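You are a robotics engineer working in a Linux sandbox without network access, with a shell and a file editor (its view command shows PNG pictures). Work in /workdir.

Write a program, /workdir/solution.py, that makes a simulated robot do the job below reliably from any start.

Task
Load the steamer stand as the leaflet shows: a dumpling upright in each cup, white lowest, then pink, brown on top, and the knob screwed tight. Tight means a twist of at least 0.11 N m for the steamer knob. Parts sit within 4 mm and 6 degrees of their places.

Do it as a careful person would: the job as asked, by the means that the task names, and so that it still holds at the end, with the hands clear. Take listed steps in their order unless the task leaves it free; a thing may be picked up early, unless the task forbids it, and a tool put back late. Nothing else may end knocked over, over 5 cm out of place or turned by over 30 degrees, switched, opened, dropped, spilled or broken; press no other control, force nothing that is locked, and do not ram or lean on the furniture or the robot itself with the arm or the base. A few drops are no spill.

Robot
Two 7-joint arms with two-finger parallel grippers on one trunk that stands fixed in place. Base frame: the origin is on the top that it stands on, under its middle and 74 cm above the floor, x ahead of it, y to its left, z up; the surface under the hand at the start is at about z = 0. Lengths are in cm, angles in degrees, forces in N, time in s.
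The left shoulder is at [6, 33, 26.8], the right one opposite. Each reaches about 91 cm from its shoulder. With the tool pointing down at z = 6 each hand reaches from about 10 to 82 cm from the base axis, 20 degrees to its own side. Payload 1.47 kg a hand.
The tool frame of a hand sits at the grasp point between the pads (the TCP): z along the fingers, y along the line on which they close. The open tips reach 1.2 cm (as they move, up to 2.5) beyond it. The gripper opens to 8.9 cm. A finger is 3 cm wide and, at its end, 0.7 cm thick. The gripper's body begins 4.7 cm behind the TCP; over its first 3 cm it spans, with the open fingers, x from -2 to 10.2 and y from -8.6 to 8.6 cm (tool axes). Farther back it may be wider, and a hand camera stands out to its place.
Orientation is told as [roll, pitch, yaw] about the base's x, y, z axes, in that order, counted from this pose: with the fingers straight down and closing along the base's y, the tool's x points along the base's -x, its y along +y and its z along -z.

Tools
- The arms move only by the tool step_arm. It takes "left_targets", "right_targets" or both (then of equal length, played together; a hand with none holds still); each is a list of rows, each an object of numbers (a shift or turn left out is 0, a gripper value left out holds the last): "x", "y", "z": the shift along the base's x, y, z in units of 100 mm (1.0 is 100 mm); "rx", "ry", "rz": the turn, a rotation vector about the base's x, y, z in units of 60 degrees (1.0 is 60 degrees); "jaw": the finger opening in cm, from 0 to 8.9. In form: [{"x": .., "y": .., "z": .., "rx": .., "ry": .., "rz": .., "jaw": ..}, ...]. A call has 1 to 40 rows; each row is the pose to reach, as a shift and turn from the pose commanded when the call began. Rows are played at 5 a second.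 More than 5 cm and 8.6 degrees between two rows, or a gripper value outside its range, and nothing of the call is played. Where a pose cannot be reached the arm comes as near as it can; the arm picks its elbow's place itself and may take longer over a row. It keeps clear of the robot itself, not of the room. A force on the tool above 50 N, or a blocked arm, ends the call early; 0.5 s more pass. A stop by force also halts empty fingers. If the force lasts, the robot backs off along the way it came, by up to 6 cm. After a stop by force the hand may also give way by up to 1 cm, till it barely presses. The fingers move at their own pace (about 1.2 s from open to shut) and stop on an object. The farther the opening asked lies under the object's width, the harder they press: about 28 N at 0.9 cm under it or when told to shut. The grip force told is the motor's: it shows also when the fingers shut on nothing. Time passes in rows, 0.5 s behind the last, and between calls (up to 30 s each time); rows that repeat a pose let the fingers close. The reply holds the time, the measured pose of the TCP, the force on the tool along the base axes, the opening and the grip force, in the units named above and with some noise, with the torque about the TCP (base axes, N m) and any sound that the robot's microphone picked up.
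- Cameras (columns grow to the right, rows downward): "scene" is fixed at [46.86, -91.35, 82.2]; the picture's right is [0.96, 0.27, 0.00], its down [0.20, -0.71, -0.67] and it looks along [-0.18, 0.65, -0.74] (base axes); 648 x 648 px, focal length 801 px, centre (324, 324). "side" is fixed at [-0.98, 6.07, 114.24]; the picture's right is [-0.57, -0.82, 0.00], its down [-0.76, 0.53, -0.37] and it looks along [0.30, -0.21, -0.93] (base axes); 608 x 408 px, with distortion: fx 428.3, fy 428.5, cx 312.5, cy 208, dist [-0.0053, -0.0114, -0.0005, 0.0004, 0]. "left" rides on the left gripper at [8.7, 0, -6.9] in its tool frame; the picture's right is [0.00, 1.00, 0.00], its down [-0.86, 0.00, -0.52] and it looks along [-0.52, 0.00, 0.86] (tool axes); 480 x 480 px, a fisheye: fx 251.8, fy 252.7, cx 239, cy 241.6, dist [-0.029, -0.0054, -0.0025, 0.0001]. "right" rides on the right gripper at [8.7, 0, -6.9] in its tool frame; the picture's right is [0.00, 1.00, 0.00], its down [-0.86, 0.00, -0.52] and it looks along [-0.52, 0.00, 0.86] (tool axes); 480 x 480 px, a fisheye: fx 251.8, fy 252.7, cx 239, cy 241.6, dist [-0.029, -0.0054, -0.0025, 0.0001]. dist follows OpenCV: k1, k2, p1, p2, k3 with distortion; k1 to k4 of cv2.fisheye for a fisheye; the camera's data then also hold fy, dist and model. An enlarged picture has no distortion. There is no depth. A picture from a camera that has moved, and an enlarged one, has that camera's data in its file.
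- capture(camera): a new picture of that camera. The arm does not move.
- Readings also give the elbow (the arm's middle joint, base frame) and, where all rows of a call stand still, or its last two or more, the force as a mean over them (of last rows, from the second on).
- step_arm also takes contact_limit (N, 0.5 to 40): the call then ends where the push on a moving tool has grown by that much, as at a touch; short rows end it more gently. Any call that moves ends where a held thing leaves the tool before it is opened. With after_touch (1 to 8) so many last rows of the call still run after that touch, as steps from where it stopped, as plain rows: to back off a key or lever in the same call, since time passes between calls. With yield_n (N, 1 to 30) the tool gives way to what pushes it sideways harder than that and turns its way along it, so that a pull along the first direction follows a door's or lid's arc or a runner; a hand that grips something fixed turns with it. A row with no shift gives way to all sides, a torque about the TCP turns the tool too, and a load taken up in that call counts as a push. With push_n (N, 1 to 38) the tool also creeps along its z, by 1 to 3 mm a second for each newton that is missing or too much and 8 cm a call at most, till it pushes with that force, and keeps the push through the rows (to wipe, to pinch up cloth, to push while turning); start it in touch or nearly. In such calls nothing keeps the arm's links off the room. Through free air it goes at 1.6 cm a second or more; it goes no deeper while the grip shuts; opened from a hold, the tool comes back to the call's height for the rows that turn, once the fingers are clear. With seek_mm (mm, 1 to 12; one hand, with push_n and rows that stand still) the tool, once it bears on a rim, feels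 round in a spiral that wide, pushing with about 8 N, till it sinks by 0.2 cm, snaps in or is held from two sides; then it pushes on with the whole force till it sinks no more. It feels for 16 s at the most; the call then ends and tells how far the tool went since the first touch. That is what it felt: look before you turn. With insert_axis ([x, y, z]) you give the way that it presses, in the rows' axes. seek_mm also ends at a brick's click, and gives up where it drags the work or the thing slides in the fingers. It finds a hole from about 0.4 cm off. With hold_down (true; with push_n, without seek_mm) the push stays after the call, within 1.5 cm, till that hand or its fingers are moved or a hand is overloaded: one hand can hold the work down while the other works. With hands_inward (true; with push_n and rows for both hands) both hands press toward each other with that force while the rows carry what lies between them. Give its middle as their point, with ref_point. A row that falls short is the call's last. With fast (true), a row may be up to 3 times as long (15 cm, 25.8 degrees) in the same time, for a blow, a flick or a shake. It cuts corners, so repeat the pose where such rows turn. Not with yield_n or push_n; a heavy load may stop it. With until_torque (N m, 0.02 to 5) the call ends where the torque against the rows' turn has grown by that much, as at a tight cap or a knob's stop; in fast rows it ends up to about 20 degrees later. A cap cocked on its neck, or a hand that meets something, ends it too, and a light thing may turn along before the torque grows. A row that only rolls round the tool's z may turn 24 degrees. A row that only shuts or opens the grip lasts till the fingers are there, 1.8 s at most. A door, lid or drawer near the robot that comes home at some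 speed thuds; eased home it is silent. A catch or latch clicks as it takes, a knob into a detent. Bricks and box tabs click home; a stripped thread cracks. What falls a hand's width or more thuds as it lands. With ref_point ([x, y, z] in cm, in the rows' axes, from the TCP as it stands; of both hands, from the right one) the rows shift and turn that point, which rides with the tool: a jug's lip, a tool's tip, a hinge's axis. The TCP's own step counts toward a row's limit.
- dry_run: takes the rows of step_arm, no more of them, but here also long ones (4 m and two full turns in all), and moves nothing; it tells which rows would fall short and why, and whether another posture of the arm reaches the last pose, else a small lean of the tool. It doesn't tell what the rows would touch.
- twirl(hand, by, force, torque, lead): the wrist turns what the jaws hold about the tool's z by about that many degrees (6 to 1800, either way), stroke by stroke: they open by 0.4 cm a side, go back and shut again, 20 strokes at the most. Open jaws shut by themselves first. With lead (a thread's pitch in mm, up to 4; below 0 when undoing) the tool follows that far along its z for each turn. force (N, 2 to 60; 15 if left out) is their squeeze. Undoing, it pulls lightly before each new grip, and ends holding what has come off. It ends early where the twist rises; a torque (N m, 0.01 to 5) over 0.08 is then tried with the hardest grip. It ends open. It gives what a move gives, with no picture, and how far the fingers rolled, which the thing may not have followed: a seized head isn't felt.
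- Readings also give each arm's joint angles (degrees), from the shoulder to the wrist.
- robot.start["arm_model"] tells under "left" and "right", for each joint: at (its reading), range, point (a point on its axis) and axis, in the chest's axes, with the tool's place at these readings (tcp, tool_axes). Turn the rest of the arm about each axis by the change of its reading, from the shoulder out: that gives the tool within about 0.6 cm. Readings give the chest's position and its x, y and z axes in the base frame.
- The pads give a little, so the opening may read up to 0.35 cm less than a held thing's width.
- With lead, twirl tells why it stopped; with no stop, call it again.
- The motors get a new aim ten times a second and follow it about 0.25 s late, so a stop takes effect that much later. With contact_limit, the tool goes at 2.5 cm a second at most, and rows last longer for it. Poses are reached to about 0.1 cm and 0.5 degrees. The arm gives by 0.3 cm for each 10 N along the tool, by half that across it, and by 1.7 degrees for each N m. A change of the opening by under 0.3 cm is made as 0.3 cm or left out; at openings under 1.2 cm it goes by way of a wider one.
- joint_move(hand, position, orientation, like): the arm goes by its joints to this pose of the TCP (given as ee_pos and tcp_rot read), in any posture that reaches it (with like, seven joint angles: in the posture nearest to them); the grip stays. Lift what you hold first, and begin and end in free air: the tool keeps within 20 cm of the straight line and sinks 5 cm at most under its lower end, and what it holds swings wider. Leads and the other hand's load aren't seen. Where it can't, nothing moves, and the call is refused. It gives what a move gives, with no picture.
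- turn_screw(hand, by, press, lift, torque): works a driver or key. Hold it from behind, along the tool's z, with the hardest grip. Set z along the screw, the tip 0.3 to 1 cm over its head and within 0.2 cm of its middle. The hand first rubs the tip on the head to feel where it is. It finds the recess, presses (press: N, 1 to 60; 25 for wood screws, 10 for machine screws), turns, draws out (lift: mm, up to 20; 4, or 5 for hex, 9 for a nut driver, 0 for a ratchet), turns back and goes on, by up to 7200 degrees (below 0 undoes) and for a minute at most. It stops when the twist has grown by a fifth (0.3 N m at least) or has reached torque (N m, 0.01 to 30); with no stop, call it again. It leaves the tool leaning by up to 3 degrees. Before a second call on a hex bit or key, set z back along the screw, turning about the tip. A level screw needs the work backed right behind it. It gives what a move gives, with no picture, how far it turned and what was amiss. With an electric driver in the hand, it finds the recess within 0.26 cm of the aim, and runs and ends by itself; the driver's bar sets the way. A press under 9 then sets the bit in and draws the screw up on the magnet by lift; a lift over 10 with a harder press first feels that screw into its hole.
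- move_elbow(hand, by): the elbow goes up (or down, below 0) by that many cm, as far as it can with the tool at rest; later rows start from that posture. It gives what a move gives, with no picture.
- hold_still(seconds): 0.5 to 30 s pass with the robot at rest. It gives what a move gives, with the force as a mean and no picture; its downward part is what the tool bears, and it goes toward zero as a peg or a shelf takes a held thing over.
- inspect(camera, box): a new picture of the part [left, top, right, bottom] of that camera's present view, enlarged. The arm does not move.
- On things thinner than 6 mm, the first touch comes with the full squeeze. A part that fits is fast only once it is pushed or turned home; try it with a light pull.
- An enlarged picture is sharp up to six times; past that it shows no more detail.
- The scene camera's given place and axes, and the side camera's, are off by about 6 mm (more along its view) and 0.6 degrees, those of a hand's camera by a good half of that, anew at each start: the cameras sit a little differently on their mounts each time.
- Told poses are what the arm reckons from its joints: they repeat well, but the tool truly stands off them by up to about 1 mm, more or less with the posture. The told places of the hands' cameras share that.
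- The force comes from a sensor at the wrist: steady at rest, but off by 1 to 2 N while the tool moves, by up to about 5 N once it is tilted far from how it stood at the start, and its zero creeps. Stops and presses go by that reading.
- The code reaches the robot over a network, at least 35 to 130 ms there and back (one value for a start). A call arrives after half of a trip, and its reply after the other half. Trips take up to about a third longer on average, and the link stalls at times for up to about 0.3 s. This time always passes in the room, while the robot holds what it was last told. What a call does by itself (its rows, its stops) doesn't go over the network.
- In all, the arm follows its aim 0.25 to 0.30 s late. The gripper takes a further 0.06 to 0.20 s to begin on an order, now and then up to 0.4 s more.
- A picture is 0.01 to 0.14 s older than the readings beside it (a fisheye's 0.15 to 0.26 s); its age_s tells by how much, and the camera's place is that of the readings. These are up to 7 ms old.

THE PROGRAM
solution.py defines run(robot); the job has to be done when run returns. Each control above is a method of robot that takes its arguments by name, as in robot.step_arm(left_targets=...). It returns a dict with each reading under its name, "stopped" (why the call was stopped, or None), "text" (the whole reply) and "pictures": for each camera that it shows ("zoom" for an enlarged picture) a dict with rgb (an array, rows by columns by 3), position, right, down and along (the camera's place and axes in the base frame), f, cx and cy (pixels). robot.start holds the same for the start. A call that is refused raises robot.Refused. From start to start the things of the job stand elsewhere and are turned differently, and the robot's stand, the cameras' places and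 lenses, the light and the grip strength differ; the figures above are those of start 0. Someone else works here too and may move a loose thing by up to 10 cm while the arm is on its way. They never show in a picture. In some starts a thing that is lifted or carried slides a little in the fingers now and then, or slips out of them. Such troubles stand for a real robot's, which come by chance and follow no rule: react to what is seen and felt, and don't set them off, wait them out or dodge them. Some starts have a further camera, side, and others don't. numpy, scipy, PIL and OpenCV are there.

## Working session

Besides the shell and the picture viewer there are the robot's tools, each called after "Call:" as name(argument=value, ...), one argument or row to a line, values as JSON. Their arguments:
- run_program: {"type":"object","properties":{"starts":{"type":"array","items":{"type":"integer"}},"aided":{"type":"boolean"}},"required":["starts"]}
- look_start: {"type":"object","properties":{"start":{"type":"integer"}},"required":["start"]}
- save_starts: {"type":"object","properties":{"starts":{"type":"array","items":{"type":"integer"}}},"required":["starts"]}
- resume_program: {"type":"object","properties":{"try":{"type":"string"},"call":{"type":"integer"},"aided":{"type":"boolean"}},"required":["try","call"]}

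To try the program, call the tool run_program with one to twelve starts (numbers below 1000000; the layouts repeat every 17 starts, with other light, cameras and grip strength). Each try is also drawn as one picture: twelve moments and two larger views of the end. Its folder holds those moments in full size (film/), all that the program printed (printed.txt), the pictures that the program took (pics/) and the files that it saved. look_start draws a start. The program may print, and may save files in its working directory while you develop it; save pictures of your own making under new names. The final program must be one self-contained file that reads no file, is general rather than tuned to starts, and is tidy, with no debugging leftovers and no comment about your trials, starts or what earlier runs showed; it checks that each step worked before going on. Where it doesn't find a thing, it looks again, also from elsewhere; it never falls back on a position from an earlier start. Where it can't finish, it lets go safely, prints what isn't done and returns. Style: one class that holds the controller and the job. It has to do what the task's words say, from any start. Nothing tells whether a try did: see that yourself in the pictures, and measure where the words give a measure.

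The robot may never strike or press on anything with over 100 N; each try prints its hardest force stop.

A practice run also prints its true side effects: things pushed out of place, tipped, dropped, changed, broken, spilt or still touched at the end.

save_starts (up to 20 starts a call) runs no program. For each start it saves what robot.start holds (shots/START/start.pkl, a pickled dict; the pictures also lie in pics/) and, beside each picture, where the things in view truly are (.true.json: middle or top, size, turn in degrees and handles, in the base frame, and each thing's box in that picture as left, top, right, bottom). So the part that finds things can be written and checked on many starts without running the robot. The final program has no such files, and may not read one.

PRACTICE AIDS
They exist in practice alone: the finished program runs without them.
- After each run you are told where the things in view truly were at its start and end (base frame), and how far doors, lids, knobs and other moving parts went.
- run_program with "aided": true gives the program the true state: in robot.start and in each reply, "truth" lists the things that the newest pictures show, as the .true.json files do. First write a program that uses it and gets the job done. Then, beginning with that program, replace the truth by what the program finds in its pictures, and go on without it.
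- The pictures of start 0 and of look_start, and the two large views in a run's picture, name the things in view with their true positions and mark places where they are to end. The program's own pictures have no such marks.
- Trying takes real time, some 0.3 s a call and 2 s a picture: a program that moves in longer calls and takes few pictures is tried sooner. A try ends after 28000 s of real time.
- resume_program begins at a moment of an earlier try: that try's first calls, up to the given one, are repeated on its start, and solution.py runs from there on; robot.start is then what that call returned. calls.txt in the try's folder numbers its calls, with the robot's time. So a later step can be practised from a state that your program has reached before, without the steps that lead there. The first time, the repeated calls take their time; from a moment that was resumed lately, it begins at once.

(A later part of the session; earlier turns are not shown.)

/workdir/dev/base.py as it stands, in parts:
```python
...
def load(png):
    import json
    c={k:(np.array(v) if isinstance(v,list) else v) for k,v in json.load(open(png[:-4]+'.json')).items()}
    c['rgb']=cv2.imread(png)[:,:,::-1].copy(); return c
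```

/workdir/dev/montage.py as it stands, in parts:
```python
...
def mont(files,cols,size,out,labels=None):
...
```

```bash
cd /workdir && ls -la . src dev && wc -l src/* dev/*.py && cat src/a_head.py src/b_kin.py
```

```text
.:
total 64
drwxr-xr-x  8 agent agent  4096 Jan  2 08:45 .
drwxr-xr-x 22 root  root   4096 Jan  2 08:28 ..
drwxr-xr-x  2 agent agent  4096 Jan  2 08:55 dev
drwxr-xr-x  2 agent agent  4096 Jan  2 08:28 pics
drwxr-xr-x 20 agent agent  4096 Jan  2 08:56 runs
drwxr-xr-x 19 agent agent  4096 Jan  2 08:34 shots
-rw-r--r--  1 agent agent 32357 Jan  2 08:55 solution.py
drwxr-xr-x  2 agent agent  4096 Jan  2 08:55 src
drwxr-xr-x  3 agent agent  4096 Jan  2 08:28 start0

dev:
total 6824
drwxr-xr-x 2 agent agent    4096 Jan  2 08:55 .
drwxr-xr-x 8 agent agent    4096 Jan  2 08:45 ..
-rw-r--r-- 1 agent agent    2707 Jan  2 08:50 aid.py
-rw-r--r-- 1 agent agent    4232 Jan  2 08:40 base.py
-rw-r--r-- 1 agent agent     748 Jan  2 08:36 e1.py
-rw-r--r-- 1 agent agent     902 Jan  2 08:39 e2.py
-rw-r--r-- 1 agent agent     743 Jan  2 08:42 e3.py
-rw-r--r-- 1 agent agent    1264 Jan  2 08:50 e4.py
-rw-r--r-- 1 agent agent    2417 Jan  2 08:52 e5.py
-rw-r--r-- 1 agent agent    1786 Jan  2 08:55 e6.py
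-rw-r--r-- 1 agent agent    1717 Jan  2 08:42 kin.py
-rw-r--r-- 1 agent agent  926042 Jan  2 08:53 m1.png
-rw-r--r-- 1 agent agent 3305439 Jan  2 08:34 m2.png
-rw-r--r-- 1 agent agent 2646892 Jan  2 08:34 m3.png
-rw-r--r-- 1 agent agent     824 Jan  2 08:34 montage.py
-rw-r--r-- 1 agent agent     794 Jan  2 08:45 t1.py
-rw-r--r-- 1 agent agent    1648 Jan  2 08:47 t2.py
-rw-r--r-- 1 agent agent     970 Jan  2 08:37 v1.py
-rw-r--r-- 1 agent agent    1619 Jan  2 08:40 v2.py
-rw-r--r-- 1 agent agent     692 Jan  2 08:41 v3.py
-rw-r--r-- 1 agent agent    1551 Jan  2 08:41 v4.py
-rw-r--r-- 1 agent agent    1774 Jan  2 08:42 v5.py
-rw-r--r-- 1 agent agent     869 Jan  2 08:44 v6.py
-rw-r--r-- 1 agent agent     627 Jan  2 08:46 v7.py
-rw-r--r-- 1 agent agent     971 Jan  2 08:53 v8.py
-rw-r--r-- 1 agent agent     245 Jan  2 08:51 vo.py
-rw-r--r-- 1 agent agent     739 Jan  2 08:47 world.py

src:
total 44
drwxr-xr-x 2 agent agent 4096 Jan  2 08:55 .
drwxr-xr-x 8 agent agent 4096 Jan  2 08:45 ..
-rw-r--r-- 1 agent agent 5722 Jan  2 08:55 a_head.py
-rw-r--r-- 1 agent agent 6114 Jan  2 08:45 b_kin.py
-rw-r--r-- 1 agent agent 9816 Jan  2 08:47 c_plan.py
-rw-r--r-- 1 agent agent 3152 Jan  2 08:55 d_move.py
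-rw-r--r-- 1 agent agent 3060 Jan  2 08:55 e_look.py
  147 src/a_head.py
  104 src/b_kin.py
  179 src/c_plan.py
   68 src/d_move.py
   56 src/e_look.py
   37 dev/aid.py
   79 dev/base.py
   16 dev/e1.py
   24 dev/e2.py
   11 dev/e3.py
   21 dev/e4.py
   34 dev/e5.py
   28 dev/e6.py
   31 dev/kin.py
   14 dev/montage.py
   12 dev/t1.py
   21 dev/t2.py
   20 dev/v1.py
   29 dev/v2.py
   15 dev/v3.py
   25 dev/v4.py
   32 dev/v5.py
   16 dev/v6.py
   12 dev/v7.py
   16 dev/v8.py
    4 dev/vo.py
   11 dev/world.py
 1062 total
"""Load the steamer stand: three plates, four dumplings on each, then the knob.

Lengths are in cm and angles in degrees, in the robot's base frame.
"""
import heapq

import cv2
import numpy as np
from scipy.optimize import least_squares
from scipy.spatial.transform import Rotation

UP = np.array([0.0, 0.0, 1.0])
TOOL_DOWN = np.diag([-1.0, 1.0, -1.0])

# The parts. Heights count from a part's foot.
FOOT_RADIUS, COLLAR_TOP, ROD_RADIUS, ROD_TOP = 6.2, 1.2, 0.3, 16.2
PLATE_RADIUS, DECK, HUB_RADIUS, HUB_TOP = 7.8, 1.2, 0.9, 4.6
CUP_CIRCLE, CUP_RADIUS, CUP_FLOOR = 4.7, 2.7, 0.15
DUMPLING = np.array([(0.0, 1.13), (0.33, 1.56), (0.85, 1.74), (1.55, 1.73), (2.3, 1.32), (2.93, 0.58), (3.5, 0.08)])
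KNOB = np.array([(0.0, 0.9), (0.55, 0.9), (0.97, 1.5), (2.2, 1.5), (2.6, 1.2)])
COLOURS = ("white", "pink", "brown")
SHAPES = {"white": DUMPLING, "pink": DUMPLING, "brown": DUMPLING, "knob": KNOB}

# The surroundings.
TRAY_RIM, TRAY_CORNER = (1.2, 1.4), 2.5
LEAFLET_SIZE, LEAFLET_UP = (43.0, 30.0), np.array([0.5, 0.0, 0.866])
MAST = [((-12, -3.5, 0), (8.5, 3.5, 12)), ((-60, -3, 0), (2.5, 3, 130))]

# Arm links as rows of balls, with all joints at zero, from the shoulder:
# (link, first centre, last centre, first radius, last radius, count).
LINKS = [
    (0, (0, 0, -24), (0, 0, -13), 4.9, 4.8, 5),
    (0, (0, 0, -30), (0, 0, -30), 7.4, 7.4, 1),
    (0, (-7, 0, -22), (-7, 0, -22), 3.5, 3.5, 1),
    (1, (0, 0, -10), (0, 0, 0), 4.8, 5.2, 4),
    (2, (0, 7.5, 0), (0, 7, 13), 5.0, 4.8, 4),
    (2, (0, 2, 13.5), (0, 0, 18), 5.0, 4.9, 2),
    (3, (0, 0, 21), (5.25, 0, 29.3), 4.9, 5.2, 3),
    (4, (5.25, -7, 29.3), (-2.5, -6, 39), 4.6, 4.6, 4),
    (4, (-2.5, -1, 41), (-2.5, 0, 46), 4.8, 4.6, 2),
    (5, (-2.5, 0, 49), (-2.5, -6, 56), 4.5, 3.6, 3),
    (5, (-2.5, -6.5, 59.5), (-2.5, -5.5, 63.55), 3.4, 4.2, 2),
    (6, (-2.5, 0, 63.55), (-10.1, 0, 62), 4.6, 4.8, 3),
    (6, (-10.1, 0, 65), (-10.1, 0, 71), 4.2, 4.0, 3),
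]
# Hand body, side box, camera and its bracket as rows of balls in the tool frame.
HAND_BODY = [
    ((0.3, -3, -6.9), (0.3, 3, -6.9), 2.5, 2.5, 4),
    ((-1.5, -4, -5.3), (-1.5, 4, -5.3), 0.6, 0.6, 7),
    ((0.3, -2.3, -10), (0.3, 2.3, -10), 3.1, 3.1, 3),
    ((0, -1.4, -13.5), (0, 1.4, -13.5), 3.8, 3.8, 2),
    ((0, -4.3, -16.5), (0, -4.3, -16.5), 1.4, 1.4, 1),
    ((-4.9, -2, -8.8), (-4.9, 2, -8.8), 0.9, 0.9, 5),
    ((-4.7, -1.6, -11.1), (-4.7, 1.6, -11.1), 1.3, 1.3, 3),
    ((4.2, 0, -11.9), (7.4, 0, -9.7), 0.9, 0.9, 4),
    ((9.2, 0, -8.2), (9.2, 0, -8.2), 2.2, 2.2, 1),
]


def unit(v):
    v = np.asarray(v, float)
    return v / np.maximum(np.linalg.norm(v, axis=-1, keepdims=True), 1e-12)


def turn(axis, degrees):
    """Rotation matrices about base axis 0, 1 or 2."""
    a = np.radians(np.asarray(degrees, float))
    i, j = (axis + 1) % 3, (axis + 2) % 3
    m = np.zeros(a.shape + (3, 3))
    m[..., axis, axis] = 1
    m[..., i, i] = m[..., j, j] = np.cos(a)
    m[..., j, i] = np.sin(a)
    m[..., i, j] = -np.sin(a)
    return m


def leaning(azimuth, tilt):
    """Tool pointing down, its camera toward azimuth, the hand leaning that way by tilt."""
    return turn(2, np.asarray(azimuth) - 180) @ turn(1, -np.asarray(tilt)) @ TOOL_DOWN


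def wrap(angle, period=360.0):
    return (angle + period / 2) % period - period / 2


def ring(radius, angles, z=0.0):
    a = np.radians(np.asarray(angles, float))
    return np.stack([radius * np.cos(a), radius * np.sin(a), z + 0 * a], -1)


def balls(first, last, r_first, r_last, count):
    return np.linspace([*first, r_first], [*last, r_last], count)


def crowding(gap, plenty):
    """Cost of a gap: none when it is plenty, forbidding when there is none."""
    return 2 * np.clip(1 - gap / plenty, 0, 1) ** 2 + 99 * (gap < 0)


def fingertip(opening):
    """How far the fingertips reach beyond the TCP at this opening."""
    return -3.0 + np.sqrt(5.5 ** 2 - (opening / 2 - 0.9) ** 2)


def hand_balls(opening):
    """Balls (x, y, z, radius) that cover the hand, in the tool frame."""
    tip, rows = fingertip(opening), [balls(*row) for row in HAND_BODY]
    for s in (-1, 1):
        pad, back = s * (opening / 2 + 0.35), s * (opening / 2 + 0.75)
        rows += [balls((-1.25, pad, tip - 0.35), (1.25, pad, tip - 0.35), 0.38, 0.38, 5),
                 balls((-1.25, pad, tip - 1.2), (-1.25, pad, tip - 3.5), 0.4, 0.4, 3),
                 balls((1.25, pad, tip - 1.2), (1.25, pad, tip - 3.5), 0.4, 0.4, 3),
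                 balls((0, back, tip - 1.5), (0, back, tip - 3.5), 0.8, 0.8, 3),
                 balls((0, back + s * 0.3, tip - 4.8), (0, back + s * 3.2, tip - 7.5), 1.4, 1.2, 3)]
    return np.vstack(rows)


def project(view, points):
    """Pixels of base-frame points in a view."""
    x, y, z = np.moveaxis((points - view["place"]) @ view["axes"].T, -1, 0)
    if view["fisheye"] is None:
        scale = 1 / np.maximum(z, 1e-3)
    else:
        off = np.hypot(x, y) + 1e-9
        angle = np.arctan2(off, z)
        scale = angle * np.polyval([*view["fisheye"][::-1], 1], np.minimum(angle, 1.4) ** 2) / off
    return np.stack([x * scale, y * scale], -1) * view["focal"] + view["centre"]


def sight_lines(view, pixels):
    """Unit directions, in the base frame, of pixels of an enlarged picture."""
    flat = (pixels - view["centre"]) / view["focal"]
    return unit(np.concatenate([flat, np.ones_like(flat[..., :1])], -1) @ view["axes"])


def sample(image, pixels):
    """Image values at a 2-D array of pixels."""
    return cv2.remap(image, pixels.astype(np.float32), None, cv2.INTER_LINEAR, borderMode=cv2.BORDER_REPLICATE)


class Setback(Exception):
    """A step did not work out; the job looks again and tries anew."""


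class Steamer:
    """Controller of both arms, and the job."""

    # ------------------------------------------------------------------ kinematics

    def read_arm_model(self, hand):
        """Joint places and axes with all joints at zero, and the links' balls."""
        model = self.robot.start["arm_model"][hand]
        chest = np.array(self.robot.start["chest position"])
        points = np.array(model["point"] + [model["tcp"]]) + chest
        axes, tool = unit(model["axis"]), np.array(model["tool_axes"]).T
        for j in range(6, -1, -1):
            back = Rotation.from_rotvec(-axes[j] * model["at"][j], degrees=True).as_matrix()
            points[j + 1:] = (points[j + 1:] - points[j]) @ back.T + points[j]
            axes[j + 1:] = axes[j + 1:] @ back.T
            tool = back @ tool
        about = np.abs(axes).argmax(1)
        origins = np.vstack([points[0], points[:7]])
        rows = [(link, balls(*row) + [*(points[0] - origins[link]), 0]) for link, *row in LINKS]
        return dict(points=points, about=about, sign=np.sign(axes[range(7), about]), tool=np.round(tool),
                    limits=np.array(model["range"]), balls=np.vstack([b for _, b in rows]),
                    link=np.concatenate([[link] * len(b) for link, b in rows]))

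    def frames(self, hand, q):
        """Axes and origins of the base, the seven links and the tool for postures q."""
        arm, q = self.arm[hand], np.atleast_2d(q)
        axes, origin = np.empty((len(q), 9, 3, 3)), np.empty((len(q), 9, 3))
        axes[:, 0], origin[:, :2] = np.eye(3), arm["points"][0]
        for j in range(7):
            axes[:, j + 1] = axes[:, j] @ turn(arm["about"][j], arm["sign"][j] * q[:, j])
            origin[:, j + 2] = origin[:, j + 1] + axes[:, j + 1] @ (arm["points"][j + 1] - arm["points"][j])
        axes[:, 8] = axes[:, 7] @ arm["tool"]
        return axes, origin

    def tool_at(self, hand, q):
        axes, origin = self.frames(hand, q)
        return origin[:, 8], axes[:, 8]

    def jacobian(self, hand, axes, origin):
        arm = self.arm[hand]
        spin = np.stack([axes[:, j, :, arm["about"][j]] * arm["sign"][j] for j in range(7)], 1)
        shift = np.cross(spin, origin[:, 8:] - origin[:, 1:8]) / 30
        return np.concatenate([shift, spin], 2).transpose(0, 2, 1)

    def postures(self, hand, places, rots, step=8.0):
        """Closed-form postures for tool poses, sampled over the last joint: (pose index, joints)."""
        arm = self.arm[hand]
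        pts, last = arm["points"], np.arange(-168, 168.1, step)
        upper, fore = pts[3] - pts[0], pts[4] - pts[3]
        places, rots = np.reshape(places, (-1, 3)), np.reshape(rots, (-1, 3, 3))
        index, q7 = np.repeat(np.arange(len(places)), len(last)), np.tile(last, len(places))
        r6 = rots[index] @ arm["tool"].T @ turn(2, -q7)
        wrist = places[index] - pts[0] - r6 @ (pts[7] - pts[4])
        bend = ((wrist ** 2).sum(1) - upper @ upper - fore @ fore) / (2 * np.sqrt((upper @ upper) * (fore @ fore)))
        q4 = np.degrees(np.arccos(np.clip(bend, -1, 1)) + np.arctan2(upper[0], upper[2]) - np.arctan2(fore[0], fore[2]))
        elbow = turn(1, q4)
        w, w3, f3 = unit(wrist), unit(upper + elbow @ fore), elbow[:, :, 2]
        along, n3 = (w3 * f3).sum(1), unit(np.cross(w3, f3))
        # The forearm lies on a cone about the line to the wrist, square to the sixth axis.
        lean = (r6[:, :, 1] * w).sum(1)
        u = unit(r6[:, :, 1] - w * lean[:, None])
        cos = -along * lean / np.sqrt(np.maximum((1 - along ** 2) * (1 - lean ** 2), 1e-12))
        sin = np.sqrt(np.maximum(1 - cos ** 2, 0))
        valid, found = (abs(bend) < 1) & (abs(cos) < 1), []
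        for side in (-1, 1):
            n = np.cross(w, u * cos[:, None] + side * np.cross(w, u) * sin[:, None])
            r3 = np.stack([w, n, np.cross(w, n)], 2) @ np.stack([w3, n3, np.cross(w3, n3)], 1)
            rest = (r3 @ elbow).transpose(0, 2, 1) @ r6
            q1, q3, q5, q6 = np.degrees(np.arctan2(
                [r3[:, 1, 2], r3[:, 2, 1], -rest[:, 0, 1], -rest[:, 2, 0]],
                [r3[:, 0, 2], -r3[:, 2, 0], rest[:, 1, 1], rest[:, 2, 2]]))
            q2 = np.degrees(np.arccos(np.clip(r3[:, 2, 2], -1, 1)))
            found += [np.c_[q1, q2, q3, q4, q5, q6, q7], np.c_[wrap(q1 + 180), -q2, wrap(q3 + 180), q4, q5, q6, q7]]
        q = np.vstack(found) * arm["sign"]
        keep = np.tile(valid, 4) & (self.joint_room(hand, q) > 0)
        return np.tile(index, 4)[keep], q[keep]

    def joint_room(self, hand, q):
        """Degrees left before a joint comes near its stop."""
        limits = self.arm[hand]["limits"]
        return np.minimum(q - limits[:, 0], limits[:, 1] - q).min(-1) - 5

    def follow(self, hand, q, shift, steps):
        """Postures that the arm passes through when the tool is shifted along a line."""
        q = np.array(np.atleast_2d(q), float)
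        start, rot = self.tool_at(hand, q)
        trail, off = [q], np.zeros(len(q))
        for k in range(1, steps + 1):
            for _ in range(3):
                axes, origin = self.frames(hand, q)
                miss = np.c_[(start + np.asarray(shift) * k / steps - origin[:, 8]) / 30,
                             np.cross(axes[:, 8], rot, axis=1).sum(2) / 2]
                jac = self.jacobian(hand, axes, origin)
                gain = np.linalg.solve(jac @ jac.transpose(0, 2, 1) + 1e-4 * np.eye(6), miss[..., None])
                q = q + np.degrees(jac.transpose(0, 2, 1) @ gain)[..., 0]
            off = np.maximum(off, np.linalg.norm(miss, axis=1) * 30)
            trail.append(q)
        return np.stack(trail, 1), off < 0.1

    def awkwardness(self, hand, q):
        """Cost of postures: a low elbow, joints near their stops, nearness to a singularity."""
        axes, origin = self.frames(hand, q)
        jac = self.jacobian(hand, axes, origin)
        agility = np.sqrt(np.maximum(np.linalg.eigvalsh(jac @ jac.transpose(0, 2, 1))[:, 0], 0))
        return (np.maximum(45 - origin[:, 4, 2], 0) / 12 + np.maximum(15 - self.joint_room(hand, q), 0) / 15
                + np.maximum(0.22 - agility, 0) * 15 + (abs(q[:, 2]) + abs(q[:, 4])) / 200)
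```

```bash
cd /workdir && cat src/c_plan.py src/d_move.py src/e_look.py
```

```text
    # ------------------------------------------------------------------ keeping clear

    def posts(self, skip):
        """What stands on the table, as upright cylinders (x, y, radius, top)."""
        rows = [(0.0, 0.0, 5.5, 8.0)]
        for thing in self.things:
            if thing is skip or thing is self.held:
                continue
            x, y, z = thing["place"]
            if thing["kind"] == "plate":
                rows += [(x, y, PLATE_RADIUS, z + DECK), (x, y, HUB_RADIUS, z + HUB_TOP)]
            elif thing["kind"] == "stand":
                rows += [(x, y, FOOT_RADIUS, 0.6), (x, y, ROD_RADIUS, ROD_TOP)]
            else:
                height, radius = SHAPES[thing["kind"]].max(0)
                rows.append((x, y, radius, z + height))
        return np.array(rows)

    def gap_to_room(self, p):
        """Distance of points from the furniture, the leaflet and the robot's mast."""
        gap = np.full(p.shape[:-1], 99.0)
        for low, high in self.blocks:
            out = np.maximum(np.asarray(low) - p, p - np.asarray(high))
            gap = np.minimum(gap, np.linalg.norm(np.maximum(out, 0), axis=-1) + np.minimum(out.max(-1), 0))
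        if self.leaflet is not None:
            foot, edge = self.leaflet
            face = np.maximum((foot - p[..., 0]) * LEAFLET_UP[2] + p[..., 2] * LEAFLET_UP[0],
                              p[..., 2] - LEAFLET_SIZE[1] * LEAFLET_UP[2])
            side = edge - p[..., 1]
            gap = np.minimum(gap, np.maximum(np.hypot(np.maximum(face, 0), np.maximum(side, 0)), 0)
                             + np.minimum(np.maximum(face, side), 0) - 0.5)
        return gap

    def gap_to_things(self, p, skip=None):
        """Distance of points from the loose things and the tray's rim."""
        gap = np.full(p.shape[:-1], 99.0)
        low = p[..., 2] < ROD_TOP + 9
        x, y, z = p[low].T
        posts = self.posts(skip)
        side = np.hypot(x[:, None] - posts[:, 0], y[:, None] - posts[:, 1]) - posts[:, 2]
        above = z[:, None] - posts[:, 3]
        if self.tray is not None:
            side = np.c_[side, abs(self.outside_tray(p[low]) + TRAY_RIM[0] / 2) - TRAY_RIM[0] / 2]
            above = np.c_[above, z - TRAY_RIM[1]]
        gap[low] = (np.hypot(np.maximum(side, 0), np.maximum(above, 0)) + np.minimum(np.maximum(side, above), 0)).min(1)
        return gap

    def outside_tray(self, p):
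        centre, yaw, half = self.tray
        out = abs((p[..., :2] - centre) @ turn(2, yaw)[:2, :2]) - half + TRAY_CORNER
        return np.linalg.norm(np.maximum(out, 0), axis=-1) + np.minimum(out.max(-1), 0) - TRAY_CORNER

    def arm_balls(self, hand, q, tool):
        """Centres (postures, balls, 3), radii and links of the arm with the tool's balls."""
        axes, origin = self.frames(hand, q)
        link = np.r_[self.arm[hand]["link"], np.full(len(tool), 8)]
        local = np.vstack([self.arm[hand]["balls"], tool])
        return np.einsum("nbij,bj->nbi", axes[:, link], local[:, :3]) + origin[:, link], local[:, 3], link

    def arm_gap(self, hand, q, tool):
        """Spare room of the arm's links from the room, and of links and tool from the robot itself."""
        p, r, link = self.arm_balls(hand, q, tool)

        def between(a, ra, b, rb):
            square = (a ** 2).sum(2)[:, :, None] + (b ** 2).sum(2)[:, None] - 2 * a @ b.transpose(0, 2, 1)
            return (np.sqrt(np.maximum(square, 0)) - ra[:, None] - rb).min((1, 2))

        limbs = (link >= 2) & (link < 8)
        near = np.minimum(np.minimum(self.gap_to_room(p[:, limbs]), self.gap_to_things(p[:, limbs])), p[:, limbs, 2] - 4)
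        gaps = [(near - r[limbs]).min(1) - 1.5]
        for a, b in ((link <= 2, link >= 5), (link == 0, (link == 3) | (link == 4)), ((link == 3) | (link == 4), link == 8)):
            gaps.append(between(p[:, a], r[a], p[:, b], r[b]) - 0.5)
        wrist, camera = link == 5, (link == 8) & (np.r_[np.zeros(len(r) - len(tool)), tool[:, 0]] > 7)
        gaps.append(between(p[:, wrist], r[wrist], p[:, camera], r[camera]) - 0.5)
        other = "left" if hand == "right" else "right"
        po, ro, _ = self.arm_balls(other, self.joints(other), hand_balls(8.9))
        big, mine = ro > 1.1, (link >= 2) & (r > 0.85)
        gaps.append(between(p[:, mine], r[mine], po[:, big], ro[big]) - 3.0)
        return np.min(gaps, 0)

    def load_balls(self, kind, foot, rot):
        """Balls that cover a thing whose foot and axes are given in the tool frame."""
        if kind == "plate":
            local = np.c_[ring(PLATE_RADIUS - 1, np.arange(0, 360, 18), 0.8), np.ones(20)]
        else:
            local = np.array([[0, 0, 1.5, 1.9]])
        return np.c_[local[:, :3] @ rot.T + foot, local[:, 3]]

    # ------------------------------------------------------------------ planning

    def stations(self, hand, foot, grip, azimuths, rise, opening, kind, skip=None):
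        """Ways to bring the hand straight down on a thing at foot, best first.

        A grip is (tilt, the thing's foot in the tool frame). Each way holds its cost, the azimuth
        and the posture at the top of the approach.
        """
        tilt, offset = grip
        azimuths = np.asarray(azimuths, float)
        rots = leaning(azimuths, tilt)
        places = foot - rots @ offset
        tool = hand_balls(opening)
        p = tool[:, :3] @ rots.transpose(0, 2, 1) + places[:, None]
        p = p[:, None] + np.linspace(0, rise, 4)[:, None, None] * UP
        snug = (np.minimum(self.gap_to_things(p, skip), self.gap_to_room(p)) - tool[:, 3]).min((1, 2))
        usable = np.flatnonzero(snug > 0.15)
        index, q = self.postures(hand, places[usable], rots[usable])
        if not len(q):
            return []
        index = usable[index]
        tool = np.vstack([tool, self.load_balls(kind, offset, rots[0].T)])
        cost = self.awkwardness(hand, q) + crowding(self.arm_gap(hand, q, tool[tool[:, 3] > 0.85]), 2.5)
        best = [k for i in usable for k in np.flatnonzero(index == i)[np.argsort(cost[index == i])[:4]] if cost[k] < 9]
        if not best:
            return []
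        trail, tracks = self.follow(hand, q[best], rise * UP, 5)
        flat = trail.reshape(-1, 7)
        cost = (self.awkwardness(hand, flat) + crowding(self.arm_gap(hand, flat, tool), 2.5)
                + 99 * (self.joint_room(hand, flat) < 0)).reshape(len(best), -1).max(1)
        cost += 2 * crowding(snug[index[best]], 1.5) + 99 * ~tracks + abs(np.diff(trail, axis=1)).max((1, 2)) / 40
        return [dict(cost=cost[k], azimuth=azimuths[index[best[k]]], q=trail[k, -1], grip=grip)
                for k in np.argsort(cost) if cost[k] < 12]

    def travel_gap(self, hand, q):
        """Spare room of arm, hand and load on their way over the table."""
        tool = hand_balls(self.opening(hand))
        tool = np.vstack([tool[tool[:, 3] > 0.75], [[0, s * (self.opening(hand) / 2 + 0.3), 1.2, 1.7] for s in (-1, 1)]])
        if self.held is not None and hand == self.hand:
            tool = np.vstack([tool, self.load_balls(self.held["kind"], *self.held["in_hand"])])
        place, rot = self.tool_at(hand, q)
        p = tool[:, :3] @ rot.transpose(0, 2, 1) + place[:, None]
        near = np.minimum(np.minimum(self.gap_to_things(p), self.gap_to_room(p)), p[..., 2] - self.clutter)
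        gap = np.minimum((near - tool[:, 3]).min(1) - 2.0, self.arm_gap(hand, q, tool) - 1.0)
        if self.held is not None and hand == self.hand:
            gap = np.minimum(gap, ((rot @ self.held["in_hand"][1])[:, 2, 2] - 0.75) * 40)
        return gap

    def route(self, hand, start, goal, barred):
        """A chain of postures from start to goal whose joint-wise legs are clear, or None."""
        ends = np.array([start, goal])
        slack = np.minimum(self.travel_gap(hand, ends) - 0.05, 0)

        def clear(a, b):
            q = np.linspace(a, b, int(abs(b - a).max() / 2.0) + 3)
            place = self.tool_at(hand, q)[0]
            away = np.linalg.norm(place[:, None] - place_ends, axis=2)
            least = (slack * np.clip(1.5 - away / 8, 0, 1)).min(1)
            return (self.travel_gap(hand, q) >= least).all() and not any(
                abs(a - c).max() < 3 and abs(b - d).max() < 3 for c, d in barred)

        place_ends = self.tool_at(hand, ends)[0]
        nodes, known = list(ends), {}
        for lift in (6, 12, 20):
            trail, tracks = self.follow(hand, ends, lift * UP, 5)
            nodes += [q for q, ok in zip(trail[:, -1], tracks) if ok and self.joint_room(hand, q) > 0]
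        for spread in (0, 15, 25, 40, 55):
            if spread:
                pairs = np.array(nodes)[self.rng.integers(len(nodes), size=(2, 150))]
                mix = self.rng.random((150, 1))
                fresh = pairs[0] * mix + pairs[1] * (1 - mix) + self.rng.normal(0, spread, (150, 7))
                fresh = fresh[self.joint_room(hand, fresh) > 0]
                nodes += list(fresh[self.travel_gap(hand, fresh) > 1][:18])
            queue, done = [(0.0, 0.0, (0,))], set()
            while queue:
                _, length, chain = heapq.heappop(queue)
                if chain[-1] in done:
                    continue
                if len(chain) > 1:
                    if chain[-2:] not in known:
                        known[chain[-2:]] = clear(nodes[chain[-2]], nodes[chain[-1]])
                    if not known[chain[-2:]]:
                        continue
                if chain[-1] == 1:
                    return [nodes[k] for k in chain]
                done.add(chain[-1])
                for k in set(range(len(nodes))) - done:
                    further = length + 25 + np.linalg.norm(nodes[k] - nodes[chain[-1]])
                    heapq.heappush(queue, (further + np.linalg.norm(nodes[k] - goal), further, chain + (k,)))
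        return None

    # ------------------------------------------------------------------ moving

    def call(self, name, **arguments):
        reply = getattr(self.robot, name)(**arguments)
        self.state.update(reply)
        return reply

    def joints(self, hand):
        return np.array(self.state[hand + "_joint angles"])

    def opening(self, hand):
        return self.state[hand + "_opening"]

    def pose(self, hand):
        rot = Rotation.from_euler("xyz", self.state[hand + "_tcp_rot"], degrees=True).as_matrix()
        return np.array(self.state[hand + "_ee_pos"]), rot @ TOOL_DOWN

    def travel(self, hand, goal):
        """Go to a posture by the joints, round whatever is in the way; False if there is no way."""
        barred = []
        while len(barred) < 4:
            chain = self.route(hand, self.joints(hand), goal, barred)
            if chain is None:
                break
            try:
                for leg in zip(chain, chain[1:]):
                    self.swing(hand, *leg)
                return True
            except self.robot.Refused:
                barred.append(leg)
        return False

    def swing(self, hand, start, goal):
        """One joint-wise leg, halved until the tool keeps near the straight line."""
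        if abs(goal - start).max() < 0.5:
            return
        places, rots = self.tool_at(hand, np.linspace(start, goal, 13))
        if (np.linalg.norm(places - np.linspace(places[0], places[-1], 13), axis=1).max() > 14
                or places[:, 2].min() < places[[0, -1], 2].min() - 3):
            self.swing(hand, start, (start + goal) / 2)
            self.swing(hand, (start + goal) / 2, goal)
            return
        angles = Rotation.from_matrix(rots[-1] @ TOOL_DOWN).as_euler("xyz", degrees=True)
        reply = self.call("joint_move", hand=hand, position=places[-1].tolist(), orientation=angles.tolist(),
                          like=goal.tolist())
        if reply["stopped"]:
            raise Setback("the %s arm was stopped: %s" % (hand, reply["stopped"]))

    def rows(self, shift, spin=(0, 0, 0), pace=2.0, rest=0):
        """Rows along a straight line, pace cm apart; spin is a rotation vector in degrees."""
        count = int(max(1, np.ceil(np.linalg.norm(shift) / pace), np.ceil(np.linalg.norm(spin) / 5)))
        count = min(count, 40 - rest)
        whole = np.r_[np.asarray(shift) / 10, np.asarray(spin) / 60]
        return [dict(zip(("x", "y", "z", "rx", "ry", "rz"), (whole * min(k / count, 1)).tolist()))
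                for k in range(1, count + rest + 1)]

    def step(self, rows, **options):
        return self.call("step_arm", **{self.hand + "_targets": rows}, **options)

    def glide(self, place, rot=None, pace=2.0, rest=0, **options):
        """Move the working hand along a straight line to a pose."""
        here, facing = self.pose(self.hand)
        spin = np.zeros(3) if rot is None else Rotation.from_matrix(rot @ facing.T).as_rotvec(degrees=True)
        return self.step(self.rows(place - here, spin, pace, rest), **options)

    def set_jaw(self, opening, rows=1):
        return self.step([{"jaw": float(opening)}] * rows)

    # ------------------------------------------------------------------ pictures

    def as_view(self, picture):
        """A picture of the working hand's camera with its corrected pose."""
        told = np.array([picture["right"], picture["down"], picture["along"]])
        view = dict(told=(np.array(picture["position"]), Rotation.from_matrix(told).as_matrix()),
                    focal=np.array([picture["f"], picture.get("fy", picture["f"])]),
                    centre=np.array([picture["cx"], picture["cy"]]), fisheye=picture.get("dist"),
                    rgb=picture["rgb"], tool=self.pose(self.hand), opening=self.opening(self.hand),
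                    joints={hand: self.joints(hand) for hand in self.arm})
        return self.corrected(view, self.mount)

    @staticmethod
    def corrected(view, mount):
        """The view with its told pose shifted and turned by mount, in the camera's axes."""
        place, axes = view["told"]
        return dict(view, place=place + mount[:3] @ axes,
                    axes=Rotation.from_rotvec(mount[3:], degrees=True).as_matrix() @ axes)

    def camera_at(self, place, rot):
        """The wide view that the working hand's camera has with the tool at this pose."""
        was, faced = self.wide["tool"]
        told, axes = self.wide["told"]
        carry = rot @ faced.T
        return self.corrected(dict(self.wide, told=(place + carry @ (told - was), axes @ carry.T)), self.mount)

    def capture(self):
        return self.as_view(self.call("capture", camera=self.hand)["pictures"][self.hand])

    def enlarge(self, centre, radius):
        """An enlarged picture of a ball's worth of the scene."""
        view = self.camera_at(*self.pose(self.hand))
        across = np.linalg.svd([centre - view["place"]])[2][1:]
        pixels = project(view, centre + ring(radius, np.arange(0, 360, 30))[:, :2] @ across)
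        size = np.array(view["rgb"].shape[1::-1])
        half = np.clip(np.ptp(pixels, axis=0).max() / 2, 20, 150)
        middle = np.clip((pixels.min(0) + pixels.max(0)) / 2, half, size - half)
        box = [int(round(v)) for v in (*(middle - half), *(middle + half))]
        return self.as_view(self.call("inspect", camera=self.hand, box=box)["pictures"]["zoom"])

    def go_and_look(self, eye, tilt, azimuths=range(0, 360, 15)):
        """Bring the camera to eye with the hand leaning by tilt, in the easiest posture."""
        rots = leaning(np.array(azimuths), tilt)
        was, faced = self.wide["tool"]
        _, q = self.postures(self.hand, eye - rots @ (faced.T @ (self.wide["told"][0] - was)), rots)
        self.travel_to_any(self.hand, q)

    def travel_to_any(self, hand, q):
        if len(q):
            cost = (self.awkwardness(hand, q) + crowding(self.travel_gap(hand, q), 2.0)
                    + np.linalg.norm(q - self.joints(hand), axis=1) / 250)
            for k in np.argsort(cost)[:12:4]:
                if cost[k] < 20 and self.travel(hand, q[k]):
                    return
        raise Setback("the %s arm cannot get there" % hand)
```

```bash
cd /workdir && cat dev/aid.py dev/e6.py dev/world.py dev/montage.py dev/vo.py; nproc; python -c "import cv2, scipy, numpy; print(cv2.__version__, scipy.__version__, numpy.__version__)"
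```

```text
import pickle,time
SHIFT={0:0,1:-20,2:0,3:-10,4:-10,5:0,6:0,7:-20,8:-20,9:-20,10:-5,11:-15,12:-20,13:0,14:-20,15:-10,16:-20}
np.set_printoptions(precision=2,suppress=True,linewidth=170)
def proj(c,P):
    P=np.atleast_2d(P)-c['position']; x,y,z=P@c['right'],P@c['down'],P@c['along']
    if c.get('model')=='fisheye':
        r=np.hypot(x,y)+1e-12; t=np.arctan2(r,z); k=c['dist']
        d=t*(1+k[0]*t**2+k[1]*t**4+k[2]*t**6+k[3]*t**8)/r
        return np.c_[c['cx']+c['f']*x*d,c['cy']+c['fy']*y*d]
    return np.c_[c['cx']+c['f']*x/z,c['cy']+c.get('fy',c['f'])*y/z]
class Aid(Steamer):
    def __init__(s,robot,shift):
        s.robot=robot; s.state=dict(robot.start); s.hand='right'; s.rng=np.random.default_rng(0)
        s.arm={h:s.read_arm_model(h) for h in('left','right')}
        s.things=[dict(kind=t['name'].replace('steamer ','').replace(' dumpling',''),place=np.array([*t['centre'][:2],t['foot_top_z'][0]]),yaw=t['yaw']) for t in robot.start['truth']]
        s.leaflet=(55,-35.5+shift); s.tray=None; s.clutter=4.5; s.held=None
        s.blocks=MAST+[((15,-300,0),(200,-60.8+shift,16.5)),((74,-300,0),(200,300,200)),((48,-300,44),(200,-64+shift,200)),((8,25+shift,0),(80,200,9))]
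        s.lens={h:robot.start['pictures'][h] for h in('left','right')}; s.out={}
    def find(s,kind,near): return min((t for t in s.things if t['kind']==kind),key=lambda t:np.hypot(*(t['place'][:2]-near)))
    def zoom(s,cam,P,rad,name=None):
        if cam in s.lens:
            c=dict(s.lens[cam]); p,R=s.pose(cam); c.update(position=p+R@[8.7,0,-6.9],right=R@[0,1.,0],down=R@[-.855,0,-.5185],along=R@[-.5185,0,.855])
        else: c=s.robot.start['pictures'][cam]
        u=proj(c,P)[0]; r=c['f']*rad/np.linalg.norm(np.array(P)-c['position'])
        z=s.call('inspect',camera=cam,box=[int(u[0]-r),int(u[1]-r),int(u[0]+r),int(u[1]+r)])['pictures']['zoom']
        if name: s.out[name]=(z,s.pose(s.hand)); pickle.dump(s.out,open('out.pkl','wb'))
        return z
    def show(s,tag='',h='right'):
        d=s.state; print(tag,'t',d['t'],d[h+'_ee_pos'],d[h+'_tcp_rot'],'F',d.get(h+'_mean force') ,d[h+'_contact_force'],d[h+'_ft_torque'],'w',d[h+'_opening'],'g',d[h+'_grasp_force'],d.get('stopped'))
    def tell(s,name,near):
        L=[t for t in s.state.get('truth',[]) if name in t['name']]
        if L:
            t=min(L,key=lambda t:np.hypot(*(np.array(t['centre'][:2])-near[:2]))); print('   truth',t); return t
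    def grip(s,tilt,height,gx,gz): return tilt,np.array([gx,0,gz])-leaning(0,tilt).T@UP*height
    def reach(s,hand,P,R):
        i,q=s.postures(hand,P,R); c=s.awkwardness(hand,q)+99*(s.arm_gap(hand,q,hand_balls(8.9))<0.5)+abs(q-s.joints(hand)).sum(1)/600
        s.travel(hand,q[c.argmin()])
def run(robot):
    s=Aid(robot,0); T=s.things; s.things=[]; s.mount=np.zeros(6); s.wide=s.as_view(robot.start['pictures']['right'])
    s.leaflet=(54,-90); s.clutter=17
    s.blocks=MAST+[((73,-300,0),(200,300,200)),((48,-300,44),(200,-63,200))]
    out=dict(truth=robot.start['truth'],survey=[],zooms=[],calib=[],hover=[])
    print(s.travel('left',np.array([-20.,-30,0,120,0,90,0])))
    eyes=[(16,-58),(38,-56),(36,-33),(42,-5),(20,-5)]
    for e in eyes:
        s.go_and_look(np.array([*e,46.]),-20); out['survey'].append(s.capture())
        for t in T:
            if min(eyes,key=lambda k:np.hypot(*(t['place'][:2]-k)))==e and (t['kind'] not in COLOURS or s.rng.random()<.6):
                out['zooms'].append((t,s.enlarge(t['place']+UP*1.4,{'plate':9.5,'stand':8}.get(t['kind'],3.2))))
    pl=min((t for t in T if t['kind']=='plate'),key=lambda t:abs(np.hypot(*(t['place'][:2]-[6,-33]))-36)+max(0,t['place'][0]-40))
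    s.things=T; s.clutter=4.5
    P=pl['place']+UP*16
    i,q=s.postures('right',np.tile(P,(36,1)),leaning(np.arange(0,360,10.),0)); q=q[s.awkwardness('right',q).argmin()]
    if q[6]<0: order=(-120,0,120)
    else: order=(120,0,-120)
    for a in order:
        q[6]=a
        if s.travel('right',q.copy()): s.call('hold_still',seconds=.5); out['calib'].append((pl,s.enlarge(pl['place']+UP*1.2,8.5)))
    for tilt,h,r in((35,14,14),(-20,26,-3)):
        for az in np.degrees(np.arctan2(*(np.array([30,-25])-pl['place'][:2])[::-1]))+np.array([0,60,-60]):
            try: s.go_and_look(pl['place']+ring(r,az,h),tilt,[az])
            except Setback: continue
            s.call('hold_still',seconds=.5); out['calib'].append((pl,s.enlarge(pl['place']+UP*1.2,8.5))); break
    pickle.dump(out,open('survey.pkl','wb'))
    print(len(out['calib']),s.state['t'])
import json,glob,pickle,types
def truth_of(s):
    T={}
    for f in glob.glob(f'/workdir/shots/{s}/pics/*.true.json'):
        for t in json.load(open(f))['things']: T[(t['name'],tuple(t['centre']))]=t
    return list(T.values())
SHIFT={0:0,1:-20,2:0,3:-10,4:-10,5:0,6:0,7:-20,8:-20,9:-20,10:-5,11:-15,12:-20,13:0,14:-20,15:-10,16:-20}
def fill(s,T,shift):
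    s.things=[dict(kind=t['name'].replace('steamer ','').replace(' dumpling',''),place=np.array([*t['centre'][:2],t['foot_top_z'][0]]),yaw=t['yaw']) for t in T]
    s.leaflet=(55,-35.5+shift); s.tray=None; s.clutter=4.5; s.held=None
    s.blocks=MAST+[((15,-300,0),(200,-60.8+shift,16.5)),((74,-300,0),(200,300,200)),((48,-300,44),(200,-64+shift,200)),((8,25+shift,0),(80,200,9))]
import sys,cv2,numpy as np
def mont(files,cols,size,out,labels=None):
    ims=[]
    for i,f in enumerate(files):
        im=cv2.imread(f) if isinstance(f,str) else f
        if im is None: im=np.zeros((size,size,3),np.uint8)
        s=size/max(im.shape[:2]); im=cv2.resize(im,None,fx=s,fy=s,interpolation=cv2.INTER_AREA if s<1 else cv2.INTER_CUBIC)
        c=np.zeros((size,size,3),np.uint8); c[:im.shape[0],:im.shape[1]]=im[:size,:size]
        cv2.putText(c,labels[i] if labels else (f[-32:] if isinstance(f,str) else str(i)),(3,14),0,0.45,(0,255,255),1)
        ims.append(c)
    while len(ims)%cols: ims.append(np.zeros_like(ims[0]))
    cv2.imwrite(out,np.vstack([np.hstack(ims[i:i+cols]) for i in range(0,len(ims),cols)]))
if __name__=='__main__':
    mont(sys.argv[4:],int(sys.argv[1]),int(sys.argv[2]),sys.argv[3])
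import sys,pickle; sys.path.insert(0,'dev')
from montage import mont
o=pickle.load(open(sys.argv[1]+'/out.pkl','rb')); k=sys.argv[4:] or list(o)
mont([o[n][0]['rgb'][:,:,::-1].copy() for n in k],int(sys.argv[2]),int(sys.argv[3]),'dev/m1.png',k)
2
4.12.0 1.16.1 2.3.5
```

```bash
cd /workdir && cat > dev/v9.py <<'E'
import sys,pickle; sys.path.insert(0,'dev')
from montage import mont
ims=[];L=[]
for s in sys.argv[1:]:
    o=pickle.load(open(f'runs/008_start{s}/survey.pkl','rb'))
    for i,v in enumerate(o['survey']): ims.append(v['rgb'][:,:,::-1].copy()); L.append(f'{s}.{i}')
mont(ims,5,400,'dev/m1.png',L)
E
python dev/v9.py 0 1 2 3
```

```text
(no output)
```

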